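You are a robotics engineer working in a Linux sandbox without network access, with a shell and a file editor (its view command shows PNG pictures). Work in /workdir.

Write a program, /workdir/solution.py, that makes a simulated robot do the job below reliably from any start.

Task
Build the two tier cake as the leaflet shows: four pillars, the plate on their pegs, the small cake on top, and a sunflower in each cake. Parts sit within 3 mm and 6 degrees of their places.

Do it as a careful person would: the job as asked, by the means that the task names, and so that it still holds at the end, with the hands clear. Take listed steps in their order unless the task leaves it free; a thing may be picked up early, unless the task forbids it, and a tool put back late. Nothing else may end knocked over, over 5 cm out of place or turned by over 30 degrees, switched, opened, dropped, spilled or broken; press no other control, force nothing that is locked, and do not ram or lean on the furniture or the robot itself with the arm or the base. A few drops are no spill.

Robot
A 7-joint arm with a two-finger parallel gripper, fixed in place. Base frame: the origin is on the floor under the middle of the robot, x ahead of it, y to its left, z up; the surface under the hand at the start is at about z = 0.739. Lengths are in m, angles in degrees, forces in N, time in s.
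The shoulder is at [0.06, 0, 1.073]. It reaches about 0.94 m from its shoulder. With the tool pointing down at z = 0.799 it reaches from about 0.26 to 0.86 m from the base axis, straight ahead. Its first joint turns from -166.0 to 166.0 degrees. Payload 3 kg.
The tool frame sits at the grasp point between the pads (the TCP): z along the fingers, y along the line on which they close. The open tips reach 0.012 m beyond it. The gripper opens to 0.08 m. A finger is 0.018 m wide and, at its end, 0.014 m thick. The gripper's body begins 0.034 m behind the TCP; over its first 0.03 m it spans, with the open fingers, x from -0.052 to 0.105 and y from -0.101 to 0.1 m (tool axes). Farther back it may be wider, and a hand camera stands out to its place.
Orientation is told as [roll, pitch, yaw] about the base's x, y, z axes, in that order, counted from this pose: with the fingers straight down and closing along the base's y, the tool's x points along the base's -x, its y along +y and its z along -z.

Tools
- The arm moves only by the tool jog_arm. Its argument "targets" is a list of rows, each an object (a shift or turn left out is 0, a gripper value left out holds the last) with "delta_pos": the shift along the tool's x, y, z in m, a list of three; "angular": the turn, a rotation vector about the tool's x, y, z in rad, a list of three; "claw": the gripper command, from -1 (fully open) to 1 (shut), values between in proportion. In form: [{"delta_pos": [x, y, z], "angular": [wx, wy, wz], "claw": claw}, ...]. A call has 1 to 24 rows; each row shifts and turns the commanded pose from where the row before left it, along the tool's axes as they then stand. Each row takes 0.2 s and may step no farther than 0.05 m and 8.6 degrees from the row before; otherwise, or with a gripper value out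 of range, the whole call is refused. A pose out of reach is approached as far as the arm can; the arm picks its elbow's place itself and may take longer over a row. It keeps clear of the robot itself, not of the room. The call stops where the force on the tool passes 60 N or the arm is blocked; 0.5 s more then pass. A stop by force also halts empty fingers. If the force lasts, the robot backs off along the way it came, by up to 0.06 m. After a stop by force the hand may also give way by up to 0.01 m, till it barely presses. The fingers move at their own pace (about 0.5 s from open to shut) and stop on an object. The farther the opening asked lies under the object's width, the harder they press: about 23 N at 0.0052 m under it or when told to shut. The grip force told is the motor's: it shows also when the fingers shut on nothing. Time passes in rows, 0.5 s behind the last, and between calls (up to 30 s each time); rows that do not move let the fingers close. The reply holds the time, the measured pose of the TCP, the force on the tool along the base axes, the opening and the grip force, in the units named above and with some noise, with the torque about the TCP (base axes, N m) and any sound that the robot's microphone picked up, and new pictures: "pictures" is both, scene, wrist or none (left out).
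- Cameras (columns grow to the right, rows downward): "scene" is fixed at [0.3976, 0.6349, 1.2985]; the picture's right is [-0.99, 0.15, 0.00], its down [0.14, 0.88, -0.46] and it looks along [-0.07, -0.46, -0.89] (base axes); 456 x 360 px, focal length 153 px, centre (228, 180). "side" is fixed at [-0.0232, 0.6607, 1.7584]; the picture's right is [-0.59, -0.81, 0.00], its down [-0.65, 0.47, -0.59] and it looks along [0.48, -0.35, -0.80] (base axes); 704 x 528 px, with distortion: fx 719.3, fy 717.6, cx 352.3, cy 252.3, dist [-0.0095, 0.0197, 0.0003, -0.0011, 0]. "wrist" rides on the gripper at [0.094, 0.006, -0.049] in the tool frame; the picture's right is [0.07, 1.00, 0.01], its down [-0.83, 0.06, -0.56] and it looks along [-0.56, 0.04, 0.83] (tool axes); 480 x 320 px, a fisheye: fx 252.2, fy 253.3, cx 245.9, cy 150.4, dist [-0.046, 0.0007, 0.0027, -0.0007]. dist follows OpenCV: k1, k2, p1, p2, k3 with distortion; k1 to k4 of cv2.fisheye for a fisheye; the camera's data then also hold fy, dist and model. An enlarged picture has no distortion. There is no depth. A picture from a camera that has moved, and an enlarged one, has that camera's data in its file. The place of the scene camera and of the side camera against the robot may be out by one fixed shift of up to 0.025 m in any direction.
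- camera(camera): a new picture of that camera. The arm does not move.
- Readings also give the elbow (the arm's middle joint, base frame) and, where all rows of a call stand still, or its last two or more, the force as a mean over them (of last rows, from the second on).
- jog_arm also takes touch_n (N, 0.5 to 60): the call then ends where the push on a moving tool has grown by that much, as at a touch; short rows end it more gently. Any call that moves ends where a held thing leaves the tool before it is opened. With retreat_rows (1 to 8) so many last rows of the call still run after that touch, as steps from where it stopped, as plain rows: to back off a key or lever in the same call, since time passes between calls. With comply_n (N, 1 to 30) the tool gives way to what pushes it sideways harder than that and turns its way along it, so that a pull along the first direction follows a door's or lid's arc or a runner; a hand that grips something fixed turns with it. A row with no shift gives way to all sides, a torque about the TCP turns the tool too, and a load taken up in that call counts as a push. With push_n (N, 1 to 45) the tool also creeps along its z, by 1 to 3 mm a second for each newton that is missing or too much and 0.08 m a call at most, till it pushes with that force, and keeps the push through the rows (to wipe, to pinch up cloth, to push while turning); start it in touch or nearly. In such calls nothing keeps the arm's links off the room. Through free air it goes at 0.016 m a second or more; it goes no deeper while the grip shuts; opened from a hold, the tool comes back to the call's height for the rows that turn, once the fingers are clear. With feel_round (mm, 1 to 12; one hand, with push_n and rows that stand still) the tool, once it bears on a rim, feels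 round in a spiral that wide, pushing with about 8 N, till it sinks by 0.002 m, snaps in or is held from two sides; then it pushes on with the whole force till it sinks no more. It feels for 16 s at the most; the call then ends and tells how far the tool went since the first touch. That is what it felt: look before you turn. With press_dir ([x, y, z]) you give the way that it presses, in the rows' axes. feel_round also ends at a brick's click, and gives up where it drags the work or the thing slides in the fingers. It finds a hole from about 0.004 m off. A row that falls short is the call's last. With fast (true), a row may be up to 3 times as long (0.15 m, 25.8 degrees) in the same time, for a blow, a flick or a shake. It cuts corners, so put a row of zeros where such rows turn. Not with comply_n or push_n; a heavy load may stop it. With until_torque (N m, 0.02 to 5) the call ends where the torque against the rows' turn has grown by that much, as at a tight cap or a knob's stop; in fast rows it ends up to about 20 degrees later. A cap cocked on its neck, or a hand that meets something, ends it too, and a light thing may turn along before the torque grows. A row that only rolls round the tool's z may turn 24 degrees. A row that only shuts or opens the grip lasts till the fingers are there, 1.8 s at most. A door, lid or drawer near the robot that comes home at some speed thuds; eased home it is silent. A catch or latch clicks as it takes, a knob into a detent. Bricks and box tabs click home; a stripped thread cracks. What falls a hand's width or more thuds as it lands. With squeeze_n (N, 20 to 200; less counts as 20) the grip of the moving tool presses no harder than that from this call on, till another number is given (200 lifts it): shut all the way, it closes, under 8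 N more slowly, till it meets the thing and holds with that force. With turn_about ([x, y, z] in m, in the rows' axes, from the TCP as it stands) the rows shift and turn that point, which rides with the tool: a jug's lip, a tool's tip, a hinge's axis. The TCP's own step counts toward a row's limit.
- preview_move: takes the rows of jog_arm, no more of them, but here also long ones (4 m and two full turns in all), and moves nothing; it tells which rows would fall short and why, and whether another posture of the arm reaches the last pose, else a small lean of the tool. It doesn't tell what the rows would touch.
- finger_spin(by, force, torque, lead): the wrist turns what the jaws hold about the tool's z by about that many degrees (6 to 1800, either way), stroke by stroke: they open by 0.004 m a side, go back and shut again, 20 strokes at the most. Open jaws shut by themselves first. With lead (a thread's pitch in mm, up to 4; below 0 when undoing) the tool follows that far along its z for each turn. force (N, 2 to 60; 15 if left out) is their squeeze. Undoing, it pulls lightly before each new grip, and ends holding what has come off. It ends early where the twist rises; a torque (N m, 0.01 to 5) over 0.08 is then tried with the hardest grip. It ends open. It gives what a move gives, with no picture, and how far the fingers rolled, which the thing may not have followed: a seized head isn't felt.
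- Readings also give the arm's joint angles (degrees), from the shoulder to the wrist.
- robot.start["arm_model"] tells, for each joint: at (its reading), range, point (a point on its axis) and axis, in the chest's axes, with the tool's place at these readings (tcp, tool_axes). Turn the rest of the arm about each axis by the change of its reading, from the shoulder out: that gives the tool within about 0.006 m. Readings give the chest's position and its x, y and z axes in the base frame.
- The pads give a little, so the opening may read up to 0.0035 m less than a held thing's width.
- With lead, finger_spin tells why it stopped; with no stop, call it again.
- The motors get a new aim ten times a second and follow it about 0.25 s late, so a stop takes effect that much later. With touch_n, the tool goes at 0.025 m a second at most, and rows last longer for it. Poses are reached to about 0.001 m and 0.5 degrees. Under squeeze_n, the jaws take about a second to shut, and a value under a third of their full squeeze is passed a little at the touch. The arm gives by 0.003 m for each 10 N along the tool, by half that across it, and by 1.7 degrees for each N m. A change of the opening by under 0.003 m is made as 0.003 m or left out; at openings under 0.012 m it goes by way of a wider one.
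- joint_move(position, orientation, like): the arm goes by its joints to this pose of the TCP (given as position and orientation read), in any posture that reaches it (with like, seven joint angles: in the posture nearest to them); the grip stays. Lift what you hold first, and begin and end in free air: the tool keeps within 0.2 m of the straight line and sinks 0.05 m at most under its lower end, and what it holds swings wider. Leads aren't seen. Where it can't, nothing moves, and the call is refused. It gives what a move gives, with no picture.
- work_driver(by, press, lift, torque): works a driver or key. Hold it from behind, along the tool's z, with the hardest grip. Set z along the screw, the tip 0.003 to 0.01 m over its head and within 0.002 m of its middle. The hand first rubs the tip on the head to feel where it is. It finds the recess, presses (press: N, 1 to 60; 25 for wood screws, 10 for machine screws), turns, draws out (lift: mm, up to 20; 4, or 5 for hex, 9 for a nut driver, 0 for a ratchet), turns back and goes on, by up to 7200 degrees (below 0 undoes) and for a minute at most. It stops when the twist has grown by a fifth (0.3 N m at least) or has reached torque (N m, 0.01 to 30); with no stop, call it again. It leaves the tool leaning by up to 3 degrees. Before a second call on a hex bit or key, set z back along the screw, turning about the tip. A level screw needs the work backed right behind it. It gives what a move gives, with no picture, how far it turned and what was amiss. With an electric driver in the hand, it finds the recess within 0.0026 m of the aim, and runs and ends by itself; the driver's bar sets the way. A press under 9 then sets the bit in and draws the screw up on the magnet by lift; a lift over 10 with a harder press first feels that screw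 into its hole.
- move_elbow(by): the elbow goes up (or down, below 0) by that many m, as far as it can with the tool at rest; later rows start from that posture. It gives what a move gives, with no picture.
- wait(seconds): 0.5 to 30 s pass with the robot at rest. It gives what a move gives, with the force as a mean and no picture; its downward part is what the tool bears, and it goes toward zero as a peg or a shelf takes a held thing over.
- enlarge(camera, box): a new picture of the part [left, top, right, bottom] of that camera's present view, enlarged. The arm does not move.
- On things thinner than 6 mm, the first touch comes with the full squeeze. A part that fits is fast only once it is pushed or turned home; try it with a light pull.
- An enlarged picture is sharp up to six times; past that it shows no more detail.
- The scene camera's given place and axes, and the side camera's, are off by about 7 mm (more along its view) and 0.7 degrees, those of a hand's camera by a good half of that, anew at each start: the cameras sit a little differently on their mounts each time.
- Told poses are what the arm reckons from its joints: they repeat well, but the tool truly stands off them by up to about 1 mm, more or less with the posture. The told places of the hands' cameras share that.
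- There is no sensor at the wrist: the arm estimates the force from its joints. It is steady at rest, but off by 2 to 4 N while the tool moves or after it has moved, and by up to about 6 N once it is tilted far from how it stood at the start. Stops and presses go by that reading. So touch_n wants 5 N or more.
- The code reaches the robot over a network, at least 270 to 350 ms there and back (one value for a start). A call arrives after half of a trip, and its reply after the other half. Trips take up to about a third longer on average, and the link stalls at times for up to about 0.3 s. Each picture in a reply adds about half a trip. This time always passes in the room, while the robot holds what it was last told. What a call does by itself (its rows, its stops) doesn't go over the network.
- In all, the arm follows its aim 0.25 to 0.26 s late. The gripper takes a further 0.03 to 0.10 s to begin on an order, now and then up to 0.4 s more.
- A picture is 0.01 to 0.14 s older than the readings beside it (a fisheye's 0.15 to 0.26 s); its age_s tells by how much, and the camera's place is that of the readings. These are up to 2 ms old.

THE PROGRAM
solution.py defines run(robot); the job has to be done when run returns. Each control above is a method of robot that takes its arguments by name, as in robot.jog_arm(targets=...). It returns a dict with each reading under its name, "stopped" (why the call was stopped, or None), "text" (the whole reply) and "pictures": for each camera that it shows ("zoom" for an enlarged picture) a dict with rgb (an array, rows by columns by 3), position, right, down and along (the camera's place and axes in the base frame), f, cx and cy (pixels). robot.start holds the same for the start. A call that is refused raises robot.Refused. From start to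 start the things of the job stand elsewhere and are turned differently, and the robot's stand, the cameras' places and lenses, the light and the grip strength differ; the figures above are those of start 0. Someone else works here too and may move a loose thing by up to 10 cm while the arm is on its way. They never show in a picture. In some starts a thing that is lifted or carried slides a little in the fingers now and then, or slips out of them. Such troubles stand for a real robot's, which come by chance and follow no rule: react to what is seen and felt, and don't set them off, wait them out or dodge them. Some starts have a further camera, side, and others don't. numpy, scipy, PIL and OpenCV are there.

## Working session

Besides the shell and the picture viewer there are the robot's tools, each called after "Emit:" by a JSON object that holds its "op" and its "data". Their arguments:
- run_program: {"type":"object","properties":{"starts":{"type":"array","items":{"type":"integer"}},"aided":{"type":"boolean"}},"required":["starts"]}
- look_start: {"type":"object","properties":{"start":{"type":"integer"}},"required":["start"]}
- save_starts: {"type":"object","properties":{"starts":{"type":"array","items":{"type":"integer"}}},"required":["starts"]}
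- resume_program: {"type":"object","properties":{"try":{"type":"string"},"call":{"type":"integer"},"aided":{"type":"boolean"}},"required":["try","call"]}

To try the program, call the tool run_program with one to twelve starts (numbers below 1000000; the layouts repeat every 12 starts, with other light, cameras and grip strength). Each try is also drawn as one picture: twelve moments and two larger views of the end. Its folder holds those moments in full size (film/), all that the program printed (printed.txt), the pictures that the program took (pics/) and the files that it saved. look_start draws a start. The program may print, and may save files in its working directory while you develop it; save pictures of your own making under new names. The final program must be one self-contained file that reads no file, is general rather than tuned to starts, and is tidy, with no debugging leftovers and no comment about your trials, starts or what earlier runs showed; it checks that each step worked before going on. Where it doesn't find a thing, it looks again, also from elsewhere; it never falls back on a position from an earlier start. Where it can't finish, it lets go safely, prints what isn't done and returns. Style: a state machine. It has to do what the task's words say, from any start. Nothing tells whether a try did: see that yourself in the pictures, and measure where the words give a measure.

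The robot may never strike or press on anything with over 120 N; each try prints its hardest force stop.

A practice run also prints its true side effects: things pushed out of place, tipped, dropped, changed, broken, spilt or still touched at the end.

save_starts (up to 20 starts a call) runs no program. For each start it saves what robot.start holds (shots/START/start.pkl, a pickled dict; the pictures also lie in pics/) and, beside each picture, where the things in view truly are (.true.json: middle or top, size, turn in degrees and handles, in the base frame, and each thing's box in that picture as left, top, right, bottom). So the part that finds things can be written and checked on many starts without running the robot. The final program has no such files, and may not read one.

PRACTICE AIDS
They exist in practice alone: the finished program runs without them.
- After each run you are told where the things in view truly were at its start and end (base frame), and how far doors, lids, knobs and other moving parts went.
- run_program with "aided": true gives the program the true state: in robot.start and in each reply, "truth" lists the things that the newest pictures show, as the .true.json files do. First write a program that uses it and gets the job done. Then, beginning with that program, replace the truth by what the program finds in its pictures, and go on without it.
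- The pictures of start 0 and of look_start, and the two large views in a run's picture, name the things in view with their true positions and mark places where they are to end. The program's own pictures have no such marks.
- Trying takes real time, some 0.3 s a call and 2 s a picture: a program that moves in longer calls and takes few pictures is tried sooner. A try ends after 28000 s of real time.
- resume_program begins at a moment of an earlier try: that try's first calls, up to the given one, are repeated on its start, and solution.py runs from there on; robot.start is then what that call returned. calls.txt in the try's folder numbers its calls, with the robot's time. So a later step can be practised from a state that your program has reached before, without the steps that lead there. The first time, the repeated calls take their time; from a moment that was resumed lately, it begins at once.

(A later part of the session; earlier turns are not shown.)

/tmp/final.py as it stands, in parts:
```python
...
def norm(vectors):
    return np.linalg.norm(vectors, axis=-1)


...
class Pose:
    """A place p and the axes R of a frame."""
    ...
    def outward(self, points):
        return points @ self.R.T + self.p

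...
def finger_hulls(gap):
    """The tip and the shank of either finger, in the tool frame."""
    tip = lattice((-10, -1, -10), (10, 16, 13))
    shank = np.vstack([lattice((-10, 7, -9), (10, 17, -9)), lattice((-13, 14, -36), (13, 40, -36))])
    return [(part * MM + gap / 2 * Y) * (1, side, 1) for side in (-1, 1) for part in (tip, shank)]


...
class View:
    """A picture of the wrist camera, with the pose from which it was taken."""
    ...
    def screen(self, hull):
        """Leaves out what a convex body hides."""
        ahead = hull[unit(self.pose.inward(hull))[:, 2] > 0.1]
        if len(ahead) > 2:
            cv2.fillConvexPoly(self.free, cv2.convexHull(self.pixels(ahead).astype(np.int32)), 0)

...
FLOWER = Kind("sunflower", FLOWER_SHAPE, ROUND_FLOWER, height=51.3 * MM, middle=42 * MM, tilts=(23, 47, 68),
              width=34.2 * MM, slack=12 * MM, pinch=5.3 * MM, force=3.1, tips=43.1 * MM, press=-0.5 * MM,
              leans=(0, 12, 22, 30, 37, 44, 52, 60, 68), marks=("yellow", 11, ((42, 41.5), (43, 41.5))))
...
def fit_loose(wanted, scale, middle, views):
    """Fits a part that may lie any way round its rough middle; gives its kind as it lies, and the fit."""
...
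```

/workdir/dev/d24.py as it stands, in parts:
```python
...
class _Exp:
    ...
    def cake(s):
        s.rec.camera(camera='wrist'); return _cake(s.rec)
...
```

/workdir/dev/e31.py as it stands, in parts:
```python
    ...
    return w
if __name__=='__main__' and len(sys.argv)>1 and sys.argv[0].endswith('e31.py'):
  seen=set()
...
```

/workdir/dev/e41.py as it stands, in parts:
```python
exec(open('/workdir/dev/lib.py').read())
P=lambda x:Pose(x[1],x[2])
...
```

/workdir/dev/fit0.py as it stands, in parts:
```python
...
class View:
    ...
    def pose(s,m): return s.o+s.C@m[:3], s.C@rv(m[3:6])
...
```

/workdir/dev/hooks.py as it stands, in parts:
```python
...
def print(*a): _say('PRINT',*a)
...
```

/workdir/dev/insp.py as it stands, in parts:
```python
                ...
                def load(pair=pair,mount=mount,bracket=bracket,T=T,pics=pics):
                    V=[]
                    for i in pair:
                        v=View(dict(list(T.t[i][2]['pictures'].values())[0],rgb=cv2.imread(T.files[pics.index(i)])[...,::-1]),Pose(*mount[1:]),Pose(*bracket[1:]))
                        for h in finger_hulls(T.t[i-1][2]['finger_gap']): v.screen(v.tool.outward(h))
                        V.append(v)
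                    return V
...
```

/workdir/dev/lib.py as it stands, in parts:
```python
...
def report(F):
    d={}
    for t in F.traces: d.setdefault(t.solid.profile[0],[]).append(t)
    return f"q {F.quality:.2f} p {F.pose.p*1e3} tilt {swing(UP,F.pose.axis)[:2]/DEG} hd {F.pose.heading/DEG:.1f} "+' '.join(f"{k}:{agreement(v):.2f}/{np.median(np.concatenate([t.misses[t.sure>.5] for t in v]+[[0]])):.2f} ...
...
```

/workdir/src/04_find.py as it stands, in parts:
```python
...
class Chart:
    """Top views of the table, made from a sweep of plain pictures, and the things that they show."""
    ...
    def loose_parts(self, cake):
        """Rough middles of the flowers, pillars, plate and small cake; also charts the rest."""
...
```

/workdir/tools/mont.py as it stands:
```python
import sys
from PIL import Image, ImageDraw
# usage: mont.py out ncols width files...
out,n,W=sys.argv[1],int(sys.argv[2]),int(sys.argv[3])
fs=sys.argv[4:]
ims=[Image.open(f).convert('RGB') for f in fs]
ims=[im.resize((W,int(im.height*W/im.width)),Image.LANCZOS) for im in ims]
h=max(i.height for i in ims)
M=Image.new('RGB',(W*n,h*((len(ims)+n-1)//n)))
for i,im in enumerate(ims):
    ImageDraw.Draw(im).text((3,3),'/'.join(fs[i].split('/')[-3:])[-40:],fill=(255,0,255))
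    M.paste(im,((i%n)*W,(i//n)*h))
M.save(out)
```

```bash
cd /workdir && cat src/04_find.py
```

```text
# -------------------------------------------------------------------------------- rough finding

def ramp(value, low, high):
    return np.clip((value - low) / (high - low), 0, 1)


def colour_maps(view):
    """How much each pixel looks like each stuff; the hand's own fingers tell what white is."""
    fingers = view.rgb[3:-3, 3:-3][view.free[3:-3, 3:-3] == 0]
    balanced = view.rgb * 180 / np.percentile(fingers, 75, axis=0)
    r, g, b = np.moveaxis(cv2.GaussianBlur(balanced.astype(np.float32), (0, 0), 0.6), 2, 0)
    warm = (r - b) / (r + b + 20)
    cloth = ndimage.minimum_filter(ndimage.uniform_filter(warm, 5), 41)
    light = r / np.median(r[warm < np.percentile(warm[b > 90], 30)])
    pale = ramp(warm - cloth, 0.035, 0.07) * ramp(warm, 0.14, 0.09) * ramp(light, 0.85, 1.1)
    return {
        "sponge": ramp(warm, 0.3, 0.42) * ramp(g / (r + 5), 0.4, 0.5),
        "velvet": ramp((r - g) / (r + g + 20), 0.2, 0.3) * ramp((r + b - 2 * g) / (r + 20), 0.1, 0.25),
        "petal": ramp((g - b) / (g + 20), 0.42, 0.55) * ramp(g, 50, 80) * ramp(r - g, -10, 5),
        "stick": ndimage.grey_opening(pale, 3),
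        "bare": ramp(warm, -0.02, -0.06),
        "thing": ramp(warm, 0.0, 0.04) * ramp(light, 0.75, 0.95),
        "print": ndimage.grey_closing(ramp(ndimage.black_tophat(np.log(g + 20), 11), 0.1, 0.25), 15),
        "white": TINTS["white"](*np.log(np.array([r, g, b]) + 40)),
    }


class Chart:
    """Top views of the table, made from a sweep of plain pictures, and the things that they show."""
    CELL = 3 * MM
    CORNER = np.array([-0.36, -0.93])
    SIZE = (460, 620)

    def __init__(self, views, table, scale):
        self.views, self.table, self.scale = views, table, scale
        self.maps = [colour_maps(view) for view in views]
        self.xy = self.CORNER + np.moveaxis(np.indices(self.SIZE), 0, 2) * self.CELL
        self.area = self.within(SHOULDER, 0.98)     # where things are looked for
        self.fixtures = np.full(self.SIZE, table)   # how high the blocks and the leaflet stand
        self.clearings = []                         # the middles of bare patches of the table

    def cells(self, points):
        cells = np.rint((points[:, :2] - self.CORNER) / self.CELL).astype(np.int32)
        return cells.clip(0, np.array(self.SIZE, np.int32) - 1)

    def within(self, point, radius):
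        return norm(self.xy - point[:2]) < radius

    def layers(self, stuff, height):
        """For each view, what it shows at that height over the table, and where it sees at all."""
        points = np.dstack([self.xy, np.full(self.SIZE, self.table + height)])
        for view, maps in zip(self.views, self.maps):
            pixels = view.pixels(points).astype(np.float32)
            seen = cv2.remap(view.free, pixels, None, cv2.INTER_NEAREST)
            yield (cv2.remap(maps[stuff], pixels, None, cv2.INTER_LINEAR),
                   seen * ramp(norm(points - view.pose.p), 0.95, 0.6))

    @staticmethod
    def merged(layers):
        values, weights = (np.array(column) for column in zip(*layers))
        return ((values * weights).sum(0) / (weights.sum(0) + 0.3)).astype(np.float32)

    def level(self, stuff, height):
        return self.merged(self.layers(stuff, height))

    def ring_mean(self, image, inner, outer):
        half = int(outer * self.scale / self.CELL)
        radii = norm(np.indices((2 * half + 1,) * 2).T - half) * self.CELL / self.scale
        ring = (radii >= inner) & (radii <= outer)
        return cv2.filter2D(image, -1, ring / ring.sum())

    def peaks(self, scores, least, apart, most):
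        """The best places in {height: score}, the best first."""
        heights, stack = list(scores), np.array(list(scores.values()))
        best, found = stack.max(0) * self.area, []
        while best.max() > least and len(found) < most:
            row, column = np.unravel_index(best.argmax(), self.SIZE)
            found.append(np.r_[self.xy[row, column], self.table + heights[stack[:, row, column].argmax()]])
            best[self.within(found[-1], apart)] = 0
        return found

    def blobs(self, stuff, heights, ring, around):
        levels = {height: self.level(stuff, height) for height in heights}
        return {height: self.ring_mean(level, *ring) - self.ring_mean(level, *around)
                for height, level in levels.items()}

    def large_cakes(self):
        return self.peaks(self.blobs("sponge", [0.03], (0, 0.125), (0.15, 0.17)), 0.25, 0.2, 1)

    def small_cakes(self):
        return self.peaks(self.blobs("velvet", [0.03, 0.06], (0, 0.056), (0.062, 0.075)), 0.06, 0.1, 2)

    def plates(self):
        layers = []
        for white, seen in self.layers("white", 0.005):
            steps = []
            for way in circle(24)[:, :2] * self.scale / self.CELL:
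                inside, rim, outside = (np.roll(white, np.rint(-way * radius).astype(int), (0, 1))
                                        for radius in (0.045, 0.072, 0.085))
                steps.append(ramp(np.minimum(inside, rim) - outside, 0.0, 0.12))
            layers.append((np.mean(steps, axis=0), ndimage.minimum_filter(seen, 40)))
        return self.peaks({0.005: self.merged(layers)}, 0.6, 0.1, 2)

    def flowers(self):
        found = []
        for _ in range(3):
            scores = self.blobs("petal", [0.028, 0.042, 0.075], (0.018, 0.04), (0.046, 0.06))
            scores[0.042] *= 1.15
            for middle in self.peaks(scores, 0.08, 0.1, 1):
                self.set_aside(middle + 0.052 * self.scale * circle(24))
                found.append(middle)
        return found

    def flowers_on(self, cake):
        scores = self.blobs("petal", [0.06, 0.095, 0.13], (0.02, 0.04), (0, 0.014))
        return self.peaks({z: score * self.within(cake, 0.16) for z, score in scores.items()}, 0.25, 0.06, 3)

    def pillars(self):
        """The standing ones, then the lying ones."""
        levels = [self.level("stick", height * self.scale) for height in (0.04, 0.07, 0.1)]
        score = np.cbrt(np.prod([self.ring_mean(level, 0, 0.007) for level in levels], axis=0))
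        standing = self.peaks({0.068: score - self.ring_mean(score, 0.016, 0.024)}, 0.25, 0.038, 5)
        for middle in standing:
            self.set_aside(np.vstack([middle + 0.016 * circle(12) + z * UP for z in (-0.035, 0.035)]))
        return standing + self.peaks(self.blobs("stick", [0.01], (0, 0.03), (0.045, 0.06)), 0.12, 0.05, 4)

    def bare_patches(self, cake):
        room = ndimage.distance_transform_edt(self.level("bare", 0.0) > 0.4) * self.CELL
        return self.peaks({0.0: room * self.within(SHOULDER, 0.68) * self.within(cake, 0.5)}, 0.06, 0.06, 8)

    def leaflet(self):
        """The middle of the leaflet's front edge: a straight border with print behind it."""
        printed = self.level("print", 0.0)
        covered = np.maximum(printed, self.level("thing", 0.0))
        offsets = np.moveaxis(np.indices((171, 171)) - 85, 0, 2) * self.CELL
        options = []
        for heading in np.arange(-120, 120, 5) * DEG:
            depth, side = np.moveaxis(offsets @ yaw(heading)[:2, :2], 2, 0)
            sheet = (abs(depth - 0.08) < 0.07) * (abs(side) < 0.2)
            border = np.sign(depth) * (abs(depth) < 0.03) * (abs(side) < 0.2)
            score = (cv2.filter2D(printed, -1, sheet / sheet.sum())
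                     * cv2.filter2D(covered, -1, border / abs(border).sum()))
            options.append((score.max(), heading, *self.xy.reshape(-1, 2)[score.argmax()]))
        _, heading, x, y = max(options)
        return Pose((x, y, self.table), yaw(heading))

    def set_aside(self, hull):
        """Takes a thing that has been found out of all views."""
        for view in self.views:
            view.screen(hull)

    def raised(self, heights, hull):
        """The heights, with a convex body stood among them in five terraces."""
        for z in np.linspace(hull[:, 2].min(), hull[:, 2].max(), 6)[:-1]:
            mask = np.zeros(self.SIZE, np.uint8)
            cv2.fillConvexPoly(mask, cv2.convexHull(self.cells(hull[hull[:, 2] >= z])[:, ::-1]), 1)
            heights = np.maximum(heights, mask * (z + np.ptp(hull[:, 2]) / 5))
        return heights

    def loose_parts(self, cake):
        """Rough middles of the flowers, pillars, plate and small cake; also charts the rest."""
        self.area &= self.within(cake, 0.74)
        self.clearings = self.bare_patches(cake)
        plates, small_cakes, on_cake = self.plates(), self.small_cakes(), self.flowers_on(cake)
        self.set_aside(cake + LARGE_CAKE_BODY.hull() * self.scale * (1.05, 1.05, 1))
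        for middle in plates[:1] + small_cakes[:1]:
            self.set_aside(np.r_[middle[:2], max(middle[2] - 0.03, self.table)] + 0.088 * self.scale * circle(24))
        leaflet = self.leaflet().outward(LEAFLET)
        self.set_aside(leaflet)
        flowers = self.flowers() + on_cake
        blocks = ndimage.grey_opening(self.level("thing", 0.035) > 0.45, 5)
        self.fixtures = self.raised(self.table + 0.045 * blocks, leaflet)
        return flowers, self.pillars(), plates, small_cakes
```

```bash
cd /workdir && P=runs/068_start167/pics; Q=runs/068_start169/pics; python tools/mont.py /tmp/m.png 3 426 $P/403_zoom.png $P/413_wrist.png $P/422_wrist.png $Q/458_zoom.png $Q/465_zoom.png $Q/534_zoom.png; sed -n 380,402p runs/068_start167/calls.txt | tr '\n' ';'; echo;  sed -n 438,465p runs/068_start169/calls.txt | tr '\n' ';'
```

```text
380 651.9 s camera;381 654.2 s jog_arm;382 655.7 s wait;383 656.0 s camera;384 658.2 s jog_arm;385 659.8 s joint_move;386 661.1 s wait;387 661.4 s camera;388 663.7 s jog_arm;389 665.0 s wait;390 665.4 s camera;391 667.6 s jog_arm;392 669.1 s joint_move;393 670.4 s wait;394 670.8 s camera;395 673.4 s jog_arm;396 674.7 s wait;397 675.0 s camera;398 677.5 s jog_arm;399 678.9 s wait;400 679.3 s camera;401 681.8 s jog_arm;402 683.1 s wait;
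438 753.5 s camera;439 755.7 s jog_arm;440 757.4 s joint_move;441 758.8 s wait;442 759.1 s camera;443 761.4 s jog_arm;444 762.7 s wait;445 763.1 s camera;446 765.3 s jog_arm;447 766.7 s wait;448 767.0 s camera;449 769.6 s jog_arm;450 771.5 s joint_move;451 772.8 s wait;452 773.2 s camera;453 775.6 s jog_arm;454 777.0 s wait;455 777.3 s camera;456 779.8 s jog_arm;457 781.1 s wait;458 781.5 s camera;459 784.0 s jog_arm;460 785.4 s wait;461 785.7 s camera;462 788.3 s jog_arm;463 789.6 s wait;464 790.0 s camera;465 792.4 s jog_arm;
```

View /tmp/m.png

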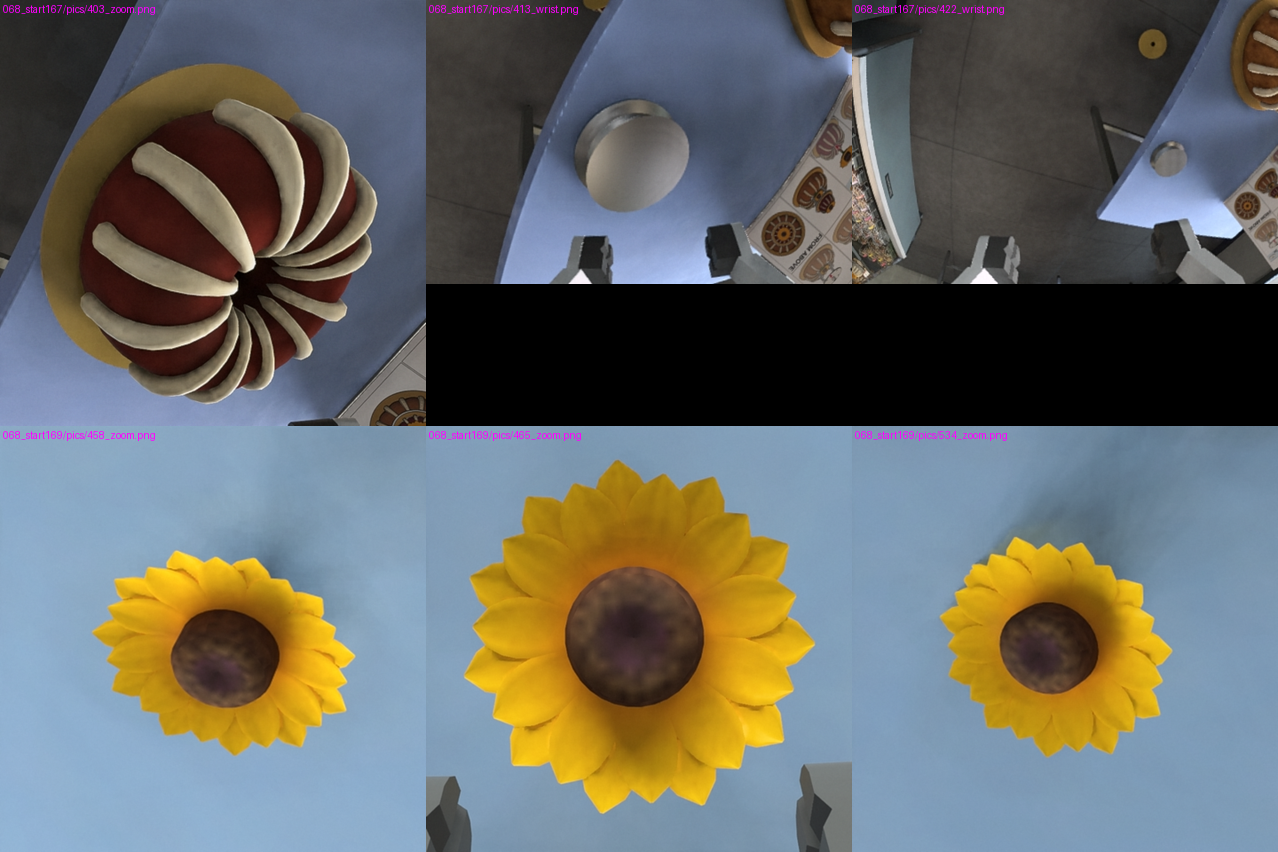

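```bash
cd /workdir && ./mk
```

```text
(no output)
```

Emit:
{"op": "run_program", "data": {"starts": [166,167,169], "aided": true}}

```text
start 166: the program ran to its end; ended at 918 s after 519 calls; force stops 0; side effects: none; picture: runs/069_start166/film.png
truly, at the start (base frame, m): large lemon ring cake middle [0.577, 0.217, 0.786], turned -110.0 degrees; white cake pillar middle [0.467, 0.437, 0.793], turned 42.0 degrees; white cake pillar middle [0.52, 0.439, 0.793], turned 103.0 degrees; white cake pillar middle [0.573, 0.441, 0.793], turned 85.0 degrees; white cake pillar middle [0.627, 0.443, 0.793], turned -151.0 degrees; sunflower pick middle [0.481, 0.674, 0.764], turned 177.0 degrees; white separator plate middle [0.608, -0.085, 0.757], turned 100.0 degrees; red velvet top tier middle [0.42, -0.134, 0.794], turned 103.0 degrees; sunflower pick middle [0.692, 0.633, 0.764], turned 162.0 degrees; pillar block middle [0.547, 0.44, 0.757], turned -88.0 degrees; flower block middle [0.519, 0.571, 0.757], turned -59.0 degrees
truly, at the end (base frame, m): large lemon ring cake middle [0.577, 0.217, 0.786], turned -110.0 degrees; white cake pillar middle [0.634, 0.244, 0.851], turned 22.0 degrees; white cake pillar middle [0.55, 0.276, 0.851], turned 83.0 degrees; white cake pillar middle [0.603, 0.159, 0.851], turned 50.0 degrees; white cake pillar middle [0.519, 0.19, 0.851], turned -171.0 degrees; sunflower pick middle [0.576, 0.217, 0.827], turned 20.0 degrees; white separator plate middle [0.576, 0.217, 0.914], turned 160.0 degrees; red velvet top tier middle [0.575, 0.218, 0.93], turned 157.0 degrees; sunflower pick middle [0.576, 0.216, 0.951], turned -20.0 degrees

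start 167: the program ran to its end; ended at 1057 s after 607 calls; force stops 0; side effects: none; picture: runs/069_start167/film.png
truly, at the start (base frame, m): large lemon ring cake middle [0.525, 0.382, 0.791], turned 50.0 degrees; white cake pillar middle [0.334, 0.538, 0.798], turned -14.0 degrees; white cake pillar middle [0.372, 0.577, 0.798], turned 149.0 degrees; white cake pillar middle [0.41, 0.616, 0.798], turned 171.0 degrees; white cake pillar middle [0.448, 0.655, 0.798], turned -81.0 degrees; sunflower pick middle [0.19, 0.596, 0.773], turned 93.0 degrees; white separator plate middle [0.808, 0.196, 0.761], turned -56.0 degrees; red velvet top tier middle [0.682, 0.059, 0.799], turned -51.0 degrees; sunflower pick middle [0.363, 0.776, 0.768], turned 156.0 degrees; pillar block middle [0.391, 0.597, 0.761], turned -44.0 degrees; flower block middle [0.226, 0.589, 0.761], turned -30.0 degrees
truly, at the end (base frame, m): large lemon ring cake middle [0.525, 0.382, 0.791], turned 50.0 degrees; white cake pillar middle [0.59, 0.388, 0.858], turned -39.0 degrees; white cake pillar middle [0.519, 0.447, 0.858], turned 139.0 degrees; white cake pillar middle [0.53, 0.317, 0.858], turned 172.0 degrees; white cake pillar middle [0.459, 0.376, 0.858], turned -89.0 degrees; sunflower pick middle [0.525, 0.382, 0.833], turned 55.0 degrees; white separator plate middle [0.525, 0.382, 0.921], turned -40.0 degrees; red velvet top tier middle [0.523, 0.383, 0.938], turned -3.0 degrees; sunflower pick middle [0.525, 0.381, 0.959], turned 49.0 degrees

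start 169: the program ran to its end; ended at 785 s after 451 calls; force stops 0; side effects: none; picture: runs/069_start169/film.png
truly, at the start (base frame, m): large lemon ring cake middle [0.258, 0.486, 0.792], turned -120.0 degrees; white cake pillar middle [0.016, 0.559, 0.799], turned 161.0 degrees; white cake pillar middle [0.043, 0.603, 0.799], turned -120.0 degrees; white cake pillar middle [0.071, 0.647, 0.799], turned 130.0 degrees; white cake pillar middle [0.098, 0.691, 0.799], turned 61.0 degrees; sunflower pick middle [-0.081, 0.785, 0.771], turned 35.0 degrees; white separator plate middle [0.593, 0.377, 0.764], turned -36.0 degrees; red velvet top tier middle [0.416, 0.163, 0.801], turned 147.0 degrees; sunflower pick middle [0.218, 0.854, 0.771], turned 47.0 degrees; round riser middle [0.425, 0.184, 0.76], turned -22.0 degrees
truly, at the end (base frame, m): large lemon ring cake middle [0.258, 0.486, 0.792], turned -120.0 degrees; white cake pillar middle [0.242, 0.546, 0.855], turned 149.0 degrees; white cake pillar middle [0.199, 0.471, 0.855], turned -133.0 degrees; white cake pillar middle [0.318, 0.502, 0.855], turned 101.0 degrees; white cake pillar middle [0.274, 0.427, 0.855], turned 34.0 degrees; sunflower pick middle [0.258, 0.486, 0.832], turned -117.0 degrees; white separator plate middle [0.258, 0.486, 0.915], turned -30.0 degrees; red velvet top tier middle [0.26, 0.486, 0.931], turned -170.0 degrees; sunflower pick middle [0.258, 0.486, 0.951], turned -118.0 degrees
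```

```bash
cd /workdir && grep -h PRINT runs/069_*/log.txt | grep -v done; tools/lg 069_start167 "STATE pick small" "STATE insert small" | cut -c1-210 | head -60
```

```text
 564.3 PRINT pick: the arm was stopped: stopped in row 6: the held thing left the tool; the commanded pose is now the measured one
 918.3 PRINT the cake is built
 702.9 PRINT carry: the sunflower is not in the hand as it was
 823.5 PRINT pick: the arm does not reach far enough for the sunflower
1057.2 PRINT the cake is built
 784.4 PRINT the cake is built

 592.9 STATE pick small cake on the plate call 346
 595.7 #348 3 {'squeeze_n': 20} [0.6011 -0.0673 1.0514] [0.3 0.0 -7.3] F [-0.4 -0.5 -0.4] gap 0.0614 0.1 |0.0614 0.1
 599.6 #350 8 [0.6811 -0.0114 0.8668] [24.7 0.5 -1.6] F [-0.8 -0.9 -0.1] gap 0.0614 0.2 |0.0614 0.1
 600.9 fit101 pick q 0.84 p [682.29 58.88 768.63] tilt [-0.12 0.37] hd 28.5 72.7:0.96/111 57.3:0.63/81 moved [-0.06 0.23 0. ]
 607.1 #353 24 t9 [0.6815 0.0184 0.804] [24.7 0.5 -1.6] F [-0.6 0.1 -0.1] gap 0.0614 0.2
 608.7 #354 4 [0.6819 0.0192 0.804] [24.7 0.5 -1.6] F [-1.2 0.0 -0.1] gap 0.0614 0.1
 610.6 #355 3 {'squeeze_n': 20} [0.6812 0.019 0.8037] [24.8 0.2 -1.1] F [-0.1 -0.5 1.3] gap 0.0504 12.5
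 610.6 true red velvet top tier [0.68 0.06 0.8] yaw -50.0 tilt 2 [0.767 0.832] |0.0458 14.2 |0.0452 10.4 |0.0452 10.5
 617.3 #359 9 [0.6816 0.0192 0.8531] [25.0 0.5 -1.2] F [-0.8 -0.4 -2.3] gap 0.0452 11.2
 617.3 true red velvet top tier [0.68 0.059 0.85] yaw -50.0 tilt 3 [0.814 0.885]
 617.3 STATE carry small cake on the plate call 359 |0.0452 11.0
 618.7 held [ 1.47 22.47 48.11] axis [-2.54 21.15] tcp in part [-18.19 -32.49 35.09] err 0.36 fit104 sq 0.181 q 0.83 2/4
 626.5 #363 24 [0.6163 0.2906 1.0682] [22.7 -1.6 24.2] F [-1.4 -0.7 -2.5] gap 0.0452 10.0
 626.5 true red velvet top tier [0.598 0.327 1.063] yaw -25.0 tilt 2 [1.03 1.096]
 628.9 #364 8 [0.5474 0.4013 1.0677] [21.3 -2.5 35.8] F [-0.3 -1.0 -1.5] gap 0.0452 11.0
 628.9 true red velvet top tier [0.523 0.433 1.062] yaw -14.0 tilt 3 [1.027 1.096] |0.0452 11.3
 630.2 fit106 locate_cake q 0.93 p [524.95 381.92 840.75] tilt [-0. -0.] hd 5.1 78.4:0.86/139 4.25:0.95/98 3.9:0.87/33 moved [0.19 0.34 0.01]
 633.1 #367 7 [0.547 0.3501 1.02] [21.8 -2.7 36.4] F [-0.4 -0.1 -0.8] gap 0.0452 10.0
 633.1 true red velvet top tier [0.522 0.382 1.014] yaw -13.0 tilt 3 [0.979 1.049] |0.0452 10.5
 634.5 held [ 0.1 21.87 48.21] axis [-1.97 20.85] tcp in part [-17.82 -31.91 35.57] err 0.38 fit109 sq 0.200 q 0.75 2/4
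 634.5 STATE insert small cake on the plate call 369
```

```bash
cd /workdir && tools/lg 069_start169 "STATE pick sunflower in the small" "STATE insert sun" | cut -c1-210 | head -24; python - <<'E'
import json,glob
for s,ids in ((169,(455,458,465,480)),(167,(396,403,413,422))):
    for i in ids:
        f=glob.glob(f'/workdir/runs/068_start{s}/pics/{i}_*.json')[0]; d=json.load(open(f)); print(s,i,{k:d[k] for k in d if k in('position','along','clock','time','age_s')})
    L=open(f'/workdir/runs/068_start{s}/calls.txt').read().split('\n')
    pics=[k for k,l in enumerate(L) if 'camera' in l or 'enlarge' in l]
    files=sorted(int(f.split('/')[-1].split('_')[0]) for f in glob.glob(f'/workdir/runs/068_start{s}/pics/*.png') if '/000_' not in f)
    a=pics[files.index(ids[1 if s==167 else 2])]; print(';'.join(L[a-4:a+17]))
E
```

```text
 706.0 STATE pick sunflower in the small cake call 411
 709.4 #413 3 {'squeeze_n': 20} [0.0668 0.6992 1.0563] [0.0 -0.2 89.4] F [0.8 -0.3 0.8] gap 0.0457 0.1 |0.0457 0.1
 716.4 #415 24 [0.1974 0.8288 0.8764] [-4.5 35.1 -128.2] F [-3.4 -1.1 4.5] gap 0.0457 0.1
 717.8 #416 3 [0.2052 0.8329 0.8684] [0.1 36.7 -120.7] F [-2.0 -1.8 2.7] gap 0.0457 0.1 |0.0457 0.1
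 719.2 fit109 pick q 0.99 p [217.43 853.25 745.81] tilt [-0.21 0.15] hd 14.0 17.1:0.93/66 40.25:0.96/132 38.85:0.96/132 moved [-0.2 0.43 0. ]
 725.4 #419 24 t9 [0.2161 0.8529 0.8017] [0.0 36.6 -121.0] F [-1.5 -1.5 3.6] gap 0.0457 0.1
 727.1 #420 4 [0.2179 0.8528 0.8027] [0.0 36.6 -121.0] F [-3.9 0.0 3.4] gap 0.0457 0.1
 729.5 #421 3 {'squeeze_n': 20} [0.2179 0.8528 0.8028] [0.0 36.6 -121.0] F [-3.7 -0.2 3.3] gap 0.0289 4.4 |0.0289 3.9
 733.5 #423 9 [0.2174 0.8524 0.8529] [0.0 36.6 -121.0] F [-2.6 -0.7 4.6] gap 0.0289 4.1
 733.5 true sunflower pick [0.218 0.853 0.821] yaw 47.0 tilt 1 [0.795 0.847]
 733.5 STATE carry sunflower in the small cake call 423 |0.0289 3.9
 734.8 held [-33.68 -0.17 46.17] axis [34.33 0.22] tcp in part [-0.54 -0.46 58.33] err 0.12 fit110 sq 0.107 q 0.91 0/2
 741.5 #427 24 [0.2448 0.7305 0.9317] [-5.3 10.3 175.5] F [-1.2 0.5 1.2] gap 0.0289 4.4
 741.5 true sunflower pick [0.231 0.734 0.903] yaw -15.0 tilt 27 [0.861 0.945]
 747.2 #428 24 [0.2579 0.6041 1.0138] [9.6 19.8 111.7] F [0.0 1.4 -1.6] gap 0.0289 4.0
 747.2 true sunflower pick [0.251 0.611 0.983] yaw -87.0 tilt 18 [0.941 1.026]
 751.0 #429 15 [0.2576 0.5361 1.0584] [0.2 36.8 74.4] F [-3.1 0.6 -0.6] gap 0.0289 4.3
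 751.0 true sunflower pick [0.257 0.536 1.026] yaw -118.0 tilt 1 [1.0 1.052] |0.0289 4.6
 752.5 fit112 locate_cake q 0.83 p [258.15 485.86 839. ] tilt [ 0. -0.] hd 104.8 78.4:0.83/134 moved [-0.07 0.28 0. ]
 755.1 #432 6 [0.2584 0.4864 1.0582] [0.2 36.8 74.4] F [-2.0 2.2 -2.9] gap 0.0289 3.8
 755.1 true sunflower pick [0.258 0.486 1.026] yaw -118.0 tilt 1 [1.0 1.052] |0.0289 4.4
 756.4 held [-33.39 -0.08 46.42] axis [33.95 0.2 ] tcp in part [-0.52 -0.36 58.37] err 0.22 fit113 sq 0.110 q 0.87 0/2
 756.4 STATE insert sunflower in the small cake call 434
169 455 {'position': [0.2691, 0.5778, 1.1008], 'along': [0.2318, 0.4858, -0.8428], 'age_s': 0.189}
169 458 {'position': [0.0619, 0.6152, 1.1006], 'along': [0.0634, 0.5415, -0.8383], 'age_s': 0.185}
169 465 {'position': [0.2348, 0.8614, 0.9553], 'along': [0.017, 0.0873, -0.9961], 'age_s': 0.209}
169 480 {'position': [-0.0298, 0.2512, 1.1693], 'along': [-0.1128, 0.5307, -0.84], 'age_s': 0.196}
411 702.8 s wait;412 708.5 s jog_arm;413 709.6 s jog_arm;414 711.0 s wait;415 711.3 s enlarge;416 717.1 s jog_arm;417 718.8 s jog_arm;418 721.0 s jog_arm;419 722.3 s wait;420 723.8 s jog_arm;421 725.1 s wait;422 726.4 s wait;423 727.8 s wait;424 729.4 s jog_arm;425 730.8 s wait;426 733.4 s jog_arm;427 739.6 s jog_arm;428 741.0 s wait;429 741.5 s camera;430 743.7 s jog_arm;431 745.1 s wait
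167 396 {'position': [0.5165, -0.0533, 1.1017], 'along': [0.5646, -0.1068, -0.8184], 'age_s': 0.205}
167 403 {'position': [0.5935, -0.0262, 0.9148], 'along': [0.573, 0.286, -0.768], 'age_s': 0.233}
167 413 {'position': [0.5949, 0.0043, 0.901], 'along': [0.5753, 0.2884, -0.7654], 'age_s': 0.219}
167 422 {'position': [0.3138, -0.068, 1.1714], 'along': [0.5423, -0.1871, -0.8191], 'age_s': 0.23}
352 603.9 s jog_arm;353 605.3 s wait;354 607.7 s jog_arm;355 609.1 s wait;356 609.4 s enlarge;357 615.4 s jog_arm;358 617.0 s jog_arm;359 619.0 s jog_arm;360 620.3 s wait;361 621.7 s wait;362 623.0 s wait;363 625.9 s jog_arm;364 627.4 s jog_arm;365 628.7 s wait;366 629.1 s camera;367 632.1 s wait;368 633.5 s wait;369 635.1 s jog_arm;370 636.5 s wait;371 639.2 s jog_arm;372 642.4 s jog_arm
```

```bash
cd /workdir && grep -h "PRINT" runs/0[4-6]*/log.txt | grep -vE "done|is built" | sed -E 's/^ *[0-9.]+ PRINT //; s/row [0-9]+/row/' | cut -c1-100 | sort | uniq -c | sort -rn; grep -l "did not meet" runs/0[4-6]*/log.txt; ls -d runs/0[4-6]*/ | wc -l
```

```text
     25 find: no small cake is in sight
     16 pick: the arm does not reach far enough for the sunflower
     15 the top of the large cake does not show as it should
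     14 carry: the arm was stopped: stopped in row: the held thing left the tool; the commanded pose is now 
     13 pick: the arm was stopped: stopped in row: the force on the tool changed by as much as was asked; th
     12 find: no sunflower is in sight
     11 pick: the arm was stopped: stopped in row: the held thing left the tool; the commanded pose is now t
      8 pick: the fingers did not meet the sunflower
      8 pick: the arm does not reach far enough for the overturned sunflower
      7 pick: the plate is no longer where it was
      4 insert: the small cake is not in the hand as it was
      4 find: no pillar is in sight
      4 carry: the small cake is not in the hand as it was
      4 carry: the plate is not in the hand as it was
      3 verify: the sunflower does not sit in its place
      3 verify: the small cake does not sit in its place
      3 set_down: there is no room to set the small cake down
      3 pick: the hand met something on its way to the small cake
      3 insert: the sunflower is not in the hand as it was
      3 carry: the large cake is no longer where it was
      2 carry: the sunflower is not in the hand as it was
      2 carry: the pillar is not in the hand as it was
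      1 set_down: the arm was stopped: stopped in row: the held thing left the tool; the commanded pose is n
      1 pick: the sunflower is no longer where it was
      1 pick: the fingers did not meet the plate
      1 insert: the pillar is not in the hand as it was
runs/040_start84/log.txt
runs/044_start69/log.txt
runs/050_start89/log.txt
runs/056_start105/log.txt
runs/057_start112/log.txt
runs/057_start114/log.txt
runs/057_start121/log.txt
runs/059_start127/log.txt
runs/067_start148/log.txt
163
```

```bash
cd /workdir && ls runs/068_start169/film runs/068_start167/film; cat dev/lib.py | head -30; cat tools/res.py; cat tools/drops.py
```

```text
runs/068_start167/film:
00_0s.png
01_51s.png
02_85s.png
03_148s.png
04_209s.png
05_333s.png
06_466s.png
07_677s.png
08_803s.png
09_987s.png
10_1156s.png
11_1422s.png

runs/068_start169/film:
00_0s.png
01_49s.png
02_85s.png
03_144s.png
04_229s.png
05_364s.png
06_502s.png
07_692s.png
08_854s.png
09_1054s.png
10_1245s.png
11_1538s.png
import glob, pickle, sys, time, os
for _f in sorted(glob.glob('/workdir/src/*.py')): exec(compile(open(_f).read(),_f,'exec'))
np.set_printoptions(precision=2,suppress=True,linewidth=200)
def load(f,mount=Pose()):
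    p=pickle.load(open(f,'rb')); v=View(p,mount,Pose()); v.tool=Pose(p['tool_p'],p['tool_R']); v.truth=p.get('truth'); return v
def draw(view,traces):
    im=view.rgb[...,::-1].astype(np.uint8).copy(); im[view.free==0]//=2
    for t in traces:
        if t.view is not view: continue
        for q,m,s in zip(t.pixels,t.misses,t.sure):
            cv2.circle(im,tuple(int(x) for x in np.round(q*16)),20,(255,0,255) if s>.5 and abs(m)<.6+t.solid.rough else (0,0,255) if s>.5 else (255,128,0),-1,cv2.LINE_AA,4)
    return im
def sheet(ims,n=4,w=400,out='/tmp/a.png'):
    ims=[cv2.resize(i,(w,int(w*i.shape[0]/i.shape[1])),interpolation=cv2.INTER_AREA) for i in ims]
    h=max(i.shape[0] for i in ims); ims=[np.pad(i,((0,h-i.shape[0]),(0,0),(0,0))) for i in ims]
    ims+=[0*ims[0]]*(-len(ims)%n)
    cv2.imwrite(out,np.vstack([np.hstack(ims[i:i+n]) for i in range(0,len(ims),n)]))
def report(F):
    d={}
    for t in F.traces: d.setdefault(t.solid.profile[0],[]).append(t)
    return f"q {F.quality:.2f} p {F.pose.p*1e3} tilt {swing(UP,F.pose.axis)[:2]/DEG} hd {F.pose.heading/DEG:.1f} "+' '.join(f"{k}:{agreement(v):.2f}/{np.median(np.concatenate([t.misses[t.sure>.5] for t in v]+[[0]])):.2f}" for k,v in d.items())
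def tune(F,S):
    d={}
    for t in F.traces: d.setdefault(t.solid.profile,[]).append(t)
    for prof,ts in d.items():
        A=[];b=[]
        pr=np.array(prof,float)
        for t in ts:
            fr=F.pose@Pose(t.solid.at.p*S,t.solid.at.R); k=t.sure>.6
            P=fr.inward(t.points[k])/S*1e3; N=t.normals[k]@fr.R; r=norm(P[:,:2]); nr=(N[:,:2]*P[:,:2]).sum(1)/r
import glob,sys,re
for D in sorted(glob.glob('/workdir/runs/'+sys.argv[1]+'_*'),key=lambda d:int(d.split('start')[1])):
    L=open(D+'/log.txt').read().split('\n')
    print(D.split('/')[-1],'|'.join(' '.join(l.split()).replace('PRINT ','')[:110] for l in L if ('PRINT' in l and 'PRINT done' not in l) or 'CRASH' in l))
import glob,sys,re
for D in sorted(glob.glob('/workdir/runs/*_start*')):
    try: L=open(D+'/log.txt').read().split('\n')
    except: continue
    if D.split('/')[-1][:3]<sys.argv[1]: continue
    st='';g=''
    for i,l in enumerate(L):
        if 'STATE' in l: st=' '.join(l.split()[2:-2])
        m=re.search(r'gap (\S+) (\S+)',l)
        if 'held thing left' in l and 'PRINT' not in l:
            print(D.split('/')[-1],l.split()[0],st,'| before',g,'after',m.groups(),re.search(r'row \d+',l).group(),'of',l.split()[3])
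        if m: g=m.groups()
```

```bash
cd /workdir && for r in 040_start84 044_start69 050_start89 056_start105 057_start112 057_start114 057_start121 059_start127 067_start148; do echo "== $r"; grep -B9 -m1 "did not meet" runs/$r/log.txt | grep -vE " wait " | sed -E "s/\{[^}]*\}//; s/, / /g; s/ +/ /g; s/j-?[0-9]+,-?[0-9]+//; s/ 17.1:.*//" | cut -c1-125 | tail -7 | head -6; done
```

```text
== 040_start84
 690.5 #414 jog_ 4 [0.5706 0.72 0.7976] [0.1 29.8 -134.0] F [-1.1 0.3 1.1] gap 0.0476 0.1 
 692.3 #415 jog_ 3 [0.5706 0.72 0.7977] [0.1 29.8 -134.0] F [-1.0 -0.1 1.3] gap 0.0299 0.0 
 695.0 #417 jog_ 3 [0.5706 0.72 0.7977] [0.1 29.8 -134.0] F [-1.1 0.0 1.2] gap 0.0268 0.2 
 697.7 #419 jog_ 3 [0.5706 0.72 0.7977] [0.1 29.8 -134.0] F [-0.8 0.1 1.0] gap 0.0239 0.0 
 701.6 PRINT pick: the fingers did not meet the sunflower
== 044_start69
1062.6 true sunflower pick [0.769 0.641 0.756] yaw 15.0 tilt 46 [0.7 0.813]
1063.9 true sunflower pick [0.788 0.632 0.756] yaw 56.0 tilt 47 [0.701 0.811]
1065.4 #497 jog_ 3 [0.6948 0.5802 0.7915] [-0.1 29.7 -140.2] F [-0.1 0.6 2.6] gap 0.0248 0.1 ['hardest press of base trunk or
1068.1 #499 jog_ 3 [0.6948 0.5802 0.7915] [-0.1 29.7 -140.2] F [-0.1 0.5 2.5] gap 0.022 0.0 ['hardest press of base trunk or 
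1072.2 PRINT pick: the fingers did not meet the sunflower
== 050_start89
 169.0 #94 jog_ 4 [0.4826 0.6294 0.7922] [0.3 0.5 60.7] F [-0.5 -0.8 -0.2] gap 0.0448 0.1 
 171.1 #95 jog_ 3 [0.4826 0.6295 0.7923] [0.3 0.5 60.7] F [-0.6 -0.9 -0.3] gap 0.0293 0.0 
 173.8 #97 jog_ 3 [0.4826 0.6295 0.7923] [0.3 0.5 60.7] F [-0.6 -0.9 -0.2] gap 0.0251 0.0 
 176.7 #99 jog_ 3 [0.4826 0.6295 0.7923] [0.3 0.5 60.7] F [-0.5 -0.9 -0.2] gap 0.022 0.1 
 180.8 PRINT pick: the fingers did not meet the sunflower
== 056_start105
 688.9 fit144 pick q 0.99 p [695.56 580.72 738.36] tilt [0.05 0.11] hd 25.0
 695.0 #413 jog_ 24 [0.6956 0.5806 0.7968] [0.1 30.0 -139.9] F [-0.6 -0.5 -1.4] gap 0.0448 0.0 
 695.0 true sunflower pick [0.752 0.519 0.756] yaw 1.0 tilt 47 [0.697 0.815]
 697.5 #414 jog_ 3 [0.6956 0.5807 0.7964] [0.1 30.0 -139.9] F [-1.5 -0.6 -1.8] gap 0.0268 0.1 
 700.4 #416 jog_ 3 [0.6955 0.5808 0.7964] [0.1 30.0 -139.9] F [-1.2 -0.6 -1.9] gap 0.0238 0.0 
 704.3 PRINT pick: the fingers did not meet the sunflower
== 057_start112
 720.0 #432 jog_ 24 [0.0975 0.8224 0.7895] [0.0 21.9 -135.5] F [1.6 1.2 -1.2] gap 0.0464 0.0 
 720.0 true sunflower pick [0.037 0.898 0.757] yaw -95.0 tilt 180 [0.732 0.783]
 721.6 #433 jog_ 4 [0.0956 0.8223 0.7909] [0.0 21.9 -135.4] F [-0.2 2.4 1.0] gap 0.0464 0.1 
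 724.0 #434 jog_ 3 [0.0957 0.8222 0.7909] [0.0 21.9 -135.3] F [0.7 1.6 1.1] gap 0.0286 0.1 
 727.0 #436 jog_ 3 [0.0957 0.8222 0.7909] [0.0 21.9 -135.3] F [0.8 1.7 1.2] gap 0.0246 0.1 
 730.9 PRINT pick: the fingers did not meet the sunflower
== 057_start114
 149.0 fit5 pick q 0.99 p [400.12 672.06 735.22] tilt [-0.1 -0.1] hd 29.3
 155.0 #94 jog_ 24 [0.4002 0.6721 0.7904] [-0.1 0.0 59.3] F [3.1 -1.1 -1.0] gap 0.0459 0.0 
 155.0 true sunflower pick [0.354 0.72 0.754] yaw 173.0 tilt 47 [0.697 0.81]
 157.0 #95 jog_ 3 [0.4002 0.672 0.7903] [-0.1 0.0 59.3] F [3.2 -1.0 -1.0] gap 0.0288 0.0 
 159.7 #97 jog_ 3 [0.4002 0.672 0.7903] [-0.1 0.0 59.3] F [3.2 -1.0 -1.1] gap 0.026 0.0 
 163.5 PRINT pick: the fingers did not meet the sunflower
== 057_start121
 559.8 #317 jog_ 24 [0.5943 0.3777 0.7749] [0.1 0.1 38.5] F [-0.6 0.8 0.1] gap 0.0367 0.0 
 559.8 true white separator plate [0.553 0.464 0.764] yaw -35.0 tilt 0 [0.746 0.782]
 561.5 #318 jog_ 4 [0.5935 0.3768 0.7751] [0.1 0.1 38.5] F [-0.7 1.1 0.8] gap 0.0367 0.0 
 564.2 #319 jog_ 3 [0.5935 0.3768 0.7752] [0.1 0.1 38.5] F [-0.8 1.3 0.9] gap 0.0137 0.1 
 567.1 #321 jog_ 3 [0.5935 0.3768 0.7752] [0.1 0.1 38.5] F [-0.7 1.2 0.9] gap 0.0107 0.2 
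 571.3 PRINT pick: the fingers did not meet the plate
== 059_start127
 182.5 #103 jog_ 24 [0.8121 0.025 0.7968] [0.1 0.2 7.0] F [-0.9 0.3 -0.4] gap 0.0471 0.0 
 182.5 true sunflower pick [0.779 0.099 0.759] yaw 128.0 tilt 47 [0.695 0.822]
 184.1 #104 jog_ 4 [0.812 0.025 0.7957] [0.1 0.2 7.0] F [-0.9 0.2 -0.2] gap 0.0471 0.0 
 186.9 #105 jog_ 3 [0.812 0.025 0.7958] [0.1 0.2 7.0] F [-1.0 0.2 -0.2] gap 0.0299 0.1 
 189.8 #107 jog_ 3 [0.812 0.025 0.7958] [0.1 0.2 7.0] F [-1.0 0.2 -0.2] gap 0.0271 0.1 
 194.0 PRINT pick: the fingers did not meet the sunflower
== 067_start148
 152.0 fit5 pick q 0.98 p [-78.58 666.92 730.07] tilt [-0.22 0.07] hd 21.2
 158.2 #92 jog_ 24 [-0.0783 0.6676 0.7831] [0.2 0.3 96.3] F [-1.0 -0.5 0.2] gap 0.046 0.0 
 158.2 true sunflower pick [-0.02 0.692 0.757] yaw 120.0 tilt 180 [0.732 0.783]
 160.1 #93 jog_ 3 [-0.0784 0.6675 0.7841] [0.2 0.3 96.3] F [-0.8 -0.5 0.1] gap 0.0278 0.1 
 162.9 #95 jog_ 3 [-0.0784 0.6675 0.7841] [0.2 0.3 96.3] F [-1.0 -0.4 0.0] gap 0.0248 0.1 
 166.9 PRINT pick: the fingers did not meet the sunflower
```

```bash
cd /workdir && cat > dev/g1.py <<'E'
exec(open('/workdir/dev/lib.py').read()); import json
snap=pickle.load(open('/workdir/runs/069_start166/snap.pkl','rb')); name,d,spots,built,mount,bracket,fix=snap[min(snap)]
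mount,bracket=Pose(*mount[1:]),Pose(*bracket[1:]); S,table=d['scale'],d['table']; cake=Pose(*d['cake'][1:])
D='/workdir/runs/068_start166/pics/'
def V(i,gap=.047):
    f=glob.glob(D+'%03d_*.png'%i)[0]; p=json.load(open(f[:-4]+'.json')); p['rgb']=cv2.imread(f)[...,::-1]
    v=View(p,mount,bracket)
    for h in finger_hulls(gap): v.screen(v.tool.outward(h))
    return v
if __name__=='__main__':
  for sw,pair in (((136,139,142,146,149,152,157,160,163,167,170,175,179,182),(190,193)),((213,216,219,223,226,229,232,236,240,243,246,249,252,257,260,263),(270,274)),((297,300,303,306,310,314,317,320,323,326,330,334),(340,344))):
    ch=Chart([V(i) for i in sw],table,S); fl=ch.loose_parts(cake.p)[0]; print([f*1e3 for f in fl],table)
    vs=[V(i) for i in pair]
    A=sum(np.eye(3)-np.outer(v.pose.axis,v.pose.axis) for v in vs); b=sum((np.eye(3)-np.outer(v.pose.axis,v.pose.axis))@v.pose.p for v in vs); aim=np.linalg.solve(A,b); print('aim',aim*1e3)
    for m in (aim,min(fl,key=lambda f:norm(f-aim))):
        k,F=fit_loose(FLOWER,S,Pose(m),vs); print('  ',k.name,report(F))
E
python dev/g1.py
```

```text
[array([687.  , 630.  , 780.84]), array([474.  , 642.  , 780.84]), array([471.  , 624.  , 766.84]), array([489.  , 144.  , 798.84]), array([465.  , 201.  , 798.84])] 0.7388441060853671
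aim [  14.4    44.75 2144.16]
   sunflower q 0.00 p [  14.4    44.75 2101.6 ] tilt [0. 0.] hd 8.6 (17.1, 36.7):0.00/0.00 (40.25, 41.05):0.00/0.00 (38.85, 41):0.00/0.00
   sunflower q 0.00 p [465.   201.   756.29] tilt [0. 0.] hd 0.0 (17.1, 36.7):0.00/0.00 (40.25, 41.05):0.00/0.00 (38.85, 41):0.00/0.00
[array([687.  , 630.  , 780.84]), array([504.  , 729.  , 780.84]), array([495.  , 705.  , 813.84]), array([489.  , 141.  , 798.84]), array([465.  , 201.  , 798.84])] 0.7388441060853671
aim [  16.39   47.08 2134.84]
   sunflower q 0.17 p [  12.77   16.15 2105.81] tilt [-46.68   5.45] hd 20.6 (17.1, 36.7):0.17/0.00 (40.25, 41.05):0.00/0.00 (38.85, 41):0.00/0.00
   sunflower q 0.00 p [465.   201.   756.29] tilt [0. 0.] hd 0.0 (17.1, 36.7):0.00/0.00 (40.25, 41.05):0.00/0.00 (38.85, 41):0.00/0.00
[array([690.  , 633.  , 780.84]), array([504.  , 729.  , 780.84]), array([498.  , 711.  , 813.84]), array([492.  , 144.  , 798.84]), array([465.  , 201.  , 798.84])] 0.7388441060853671
aim [  27.14   62.01 2104.79]
   sunflower q 0.00 p [  27.14   62.01 2062.23] tilt [0. 0.] hd 32.2 (17.1, 36.7):0.00/0.00 (40.25, 41.05):0.00/0.00 (38.85, 41):0.00/0.00
   sunflower q 0.00 p [465.   201.   756.29] tilt [0. 0.] hd 0.0 (17.1, 36.7):0.00/0.00 (40.25, 41.05):0.00/0.00 (38.85, 41):0.00/0.00
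```

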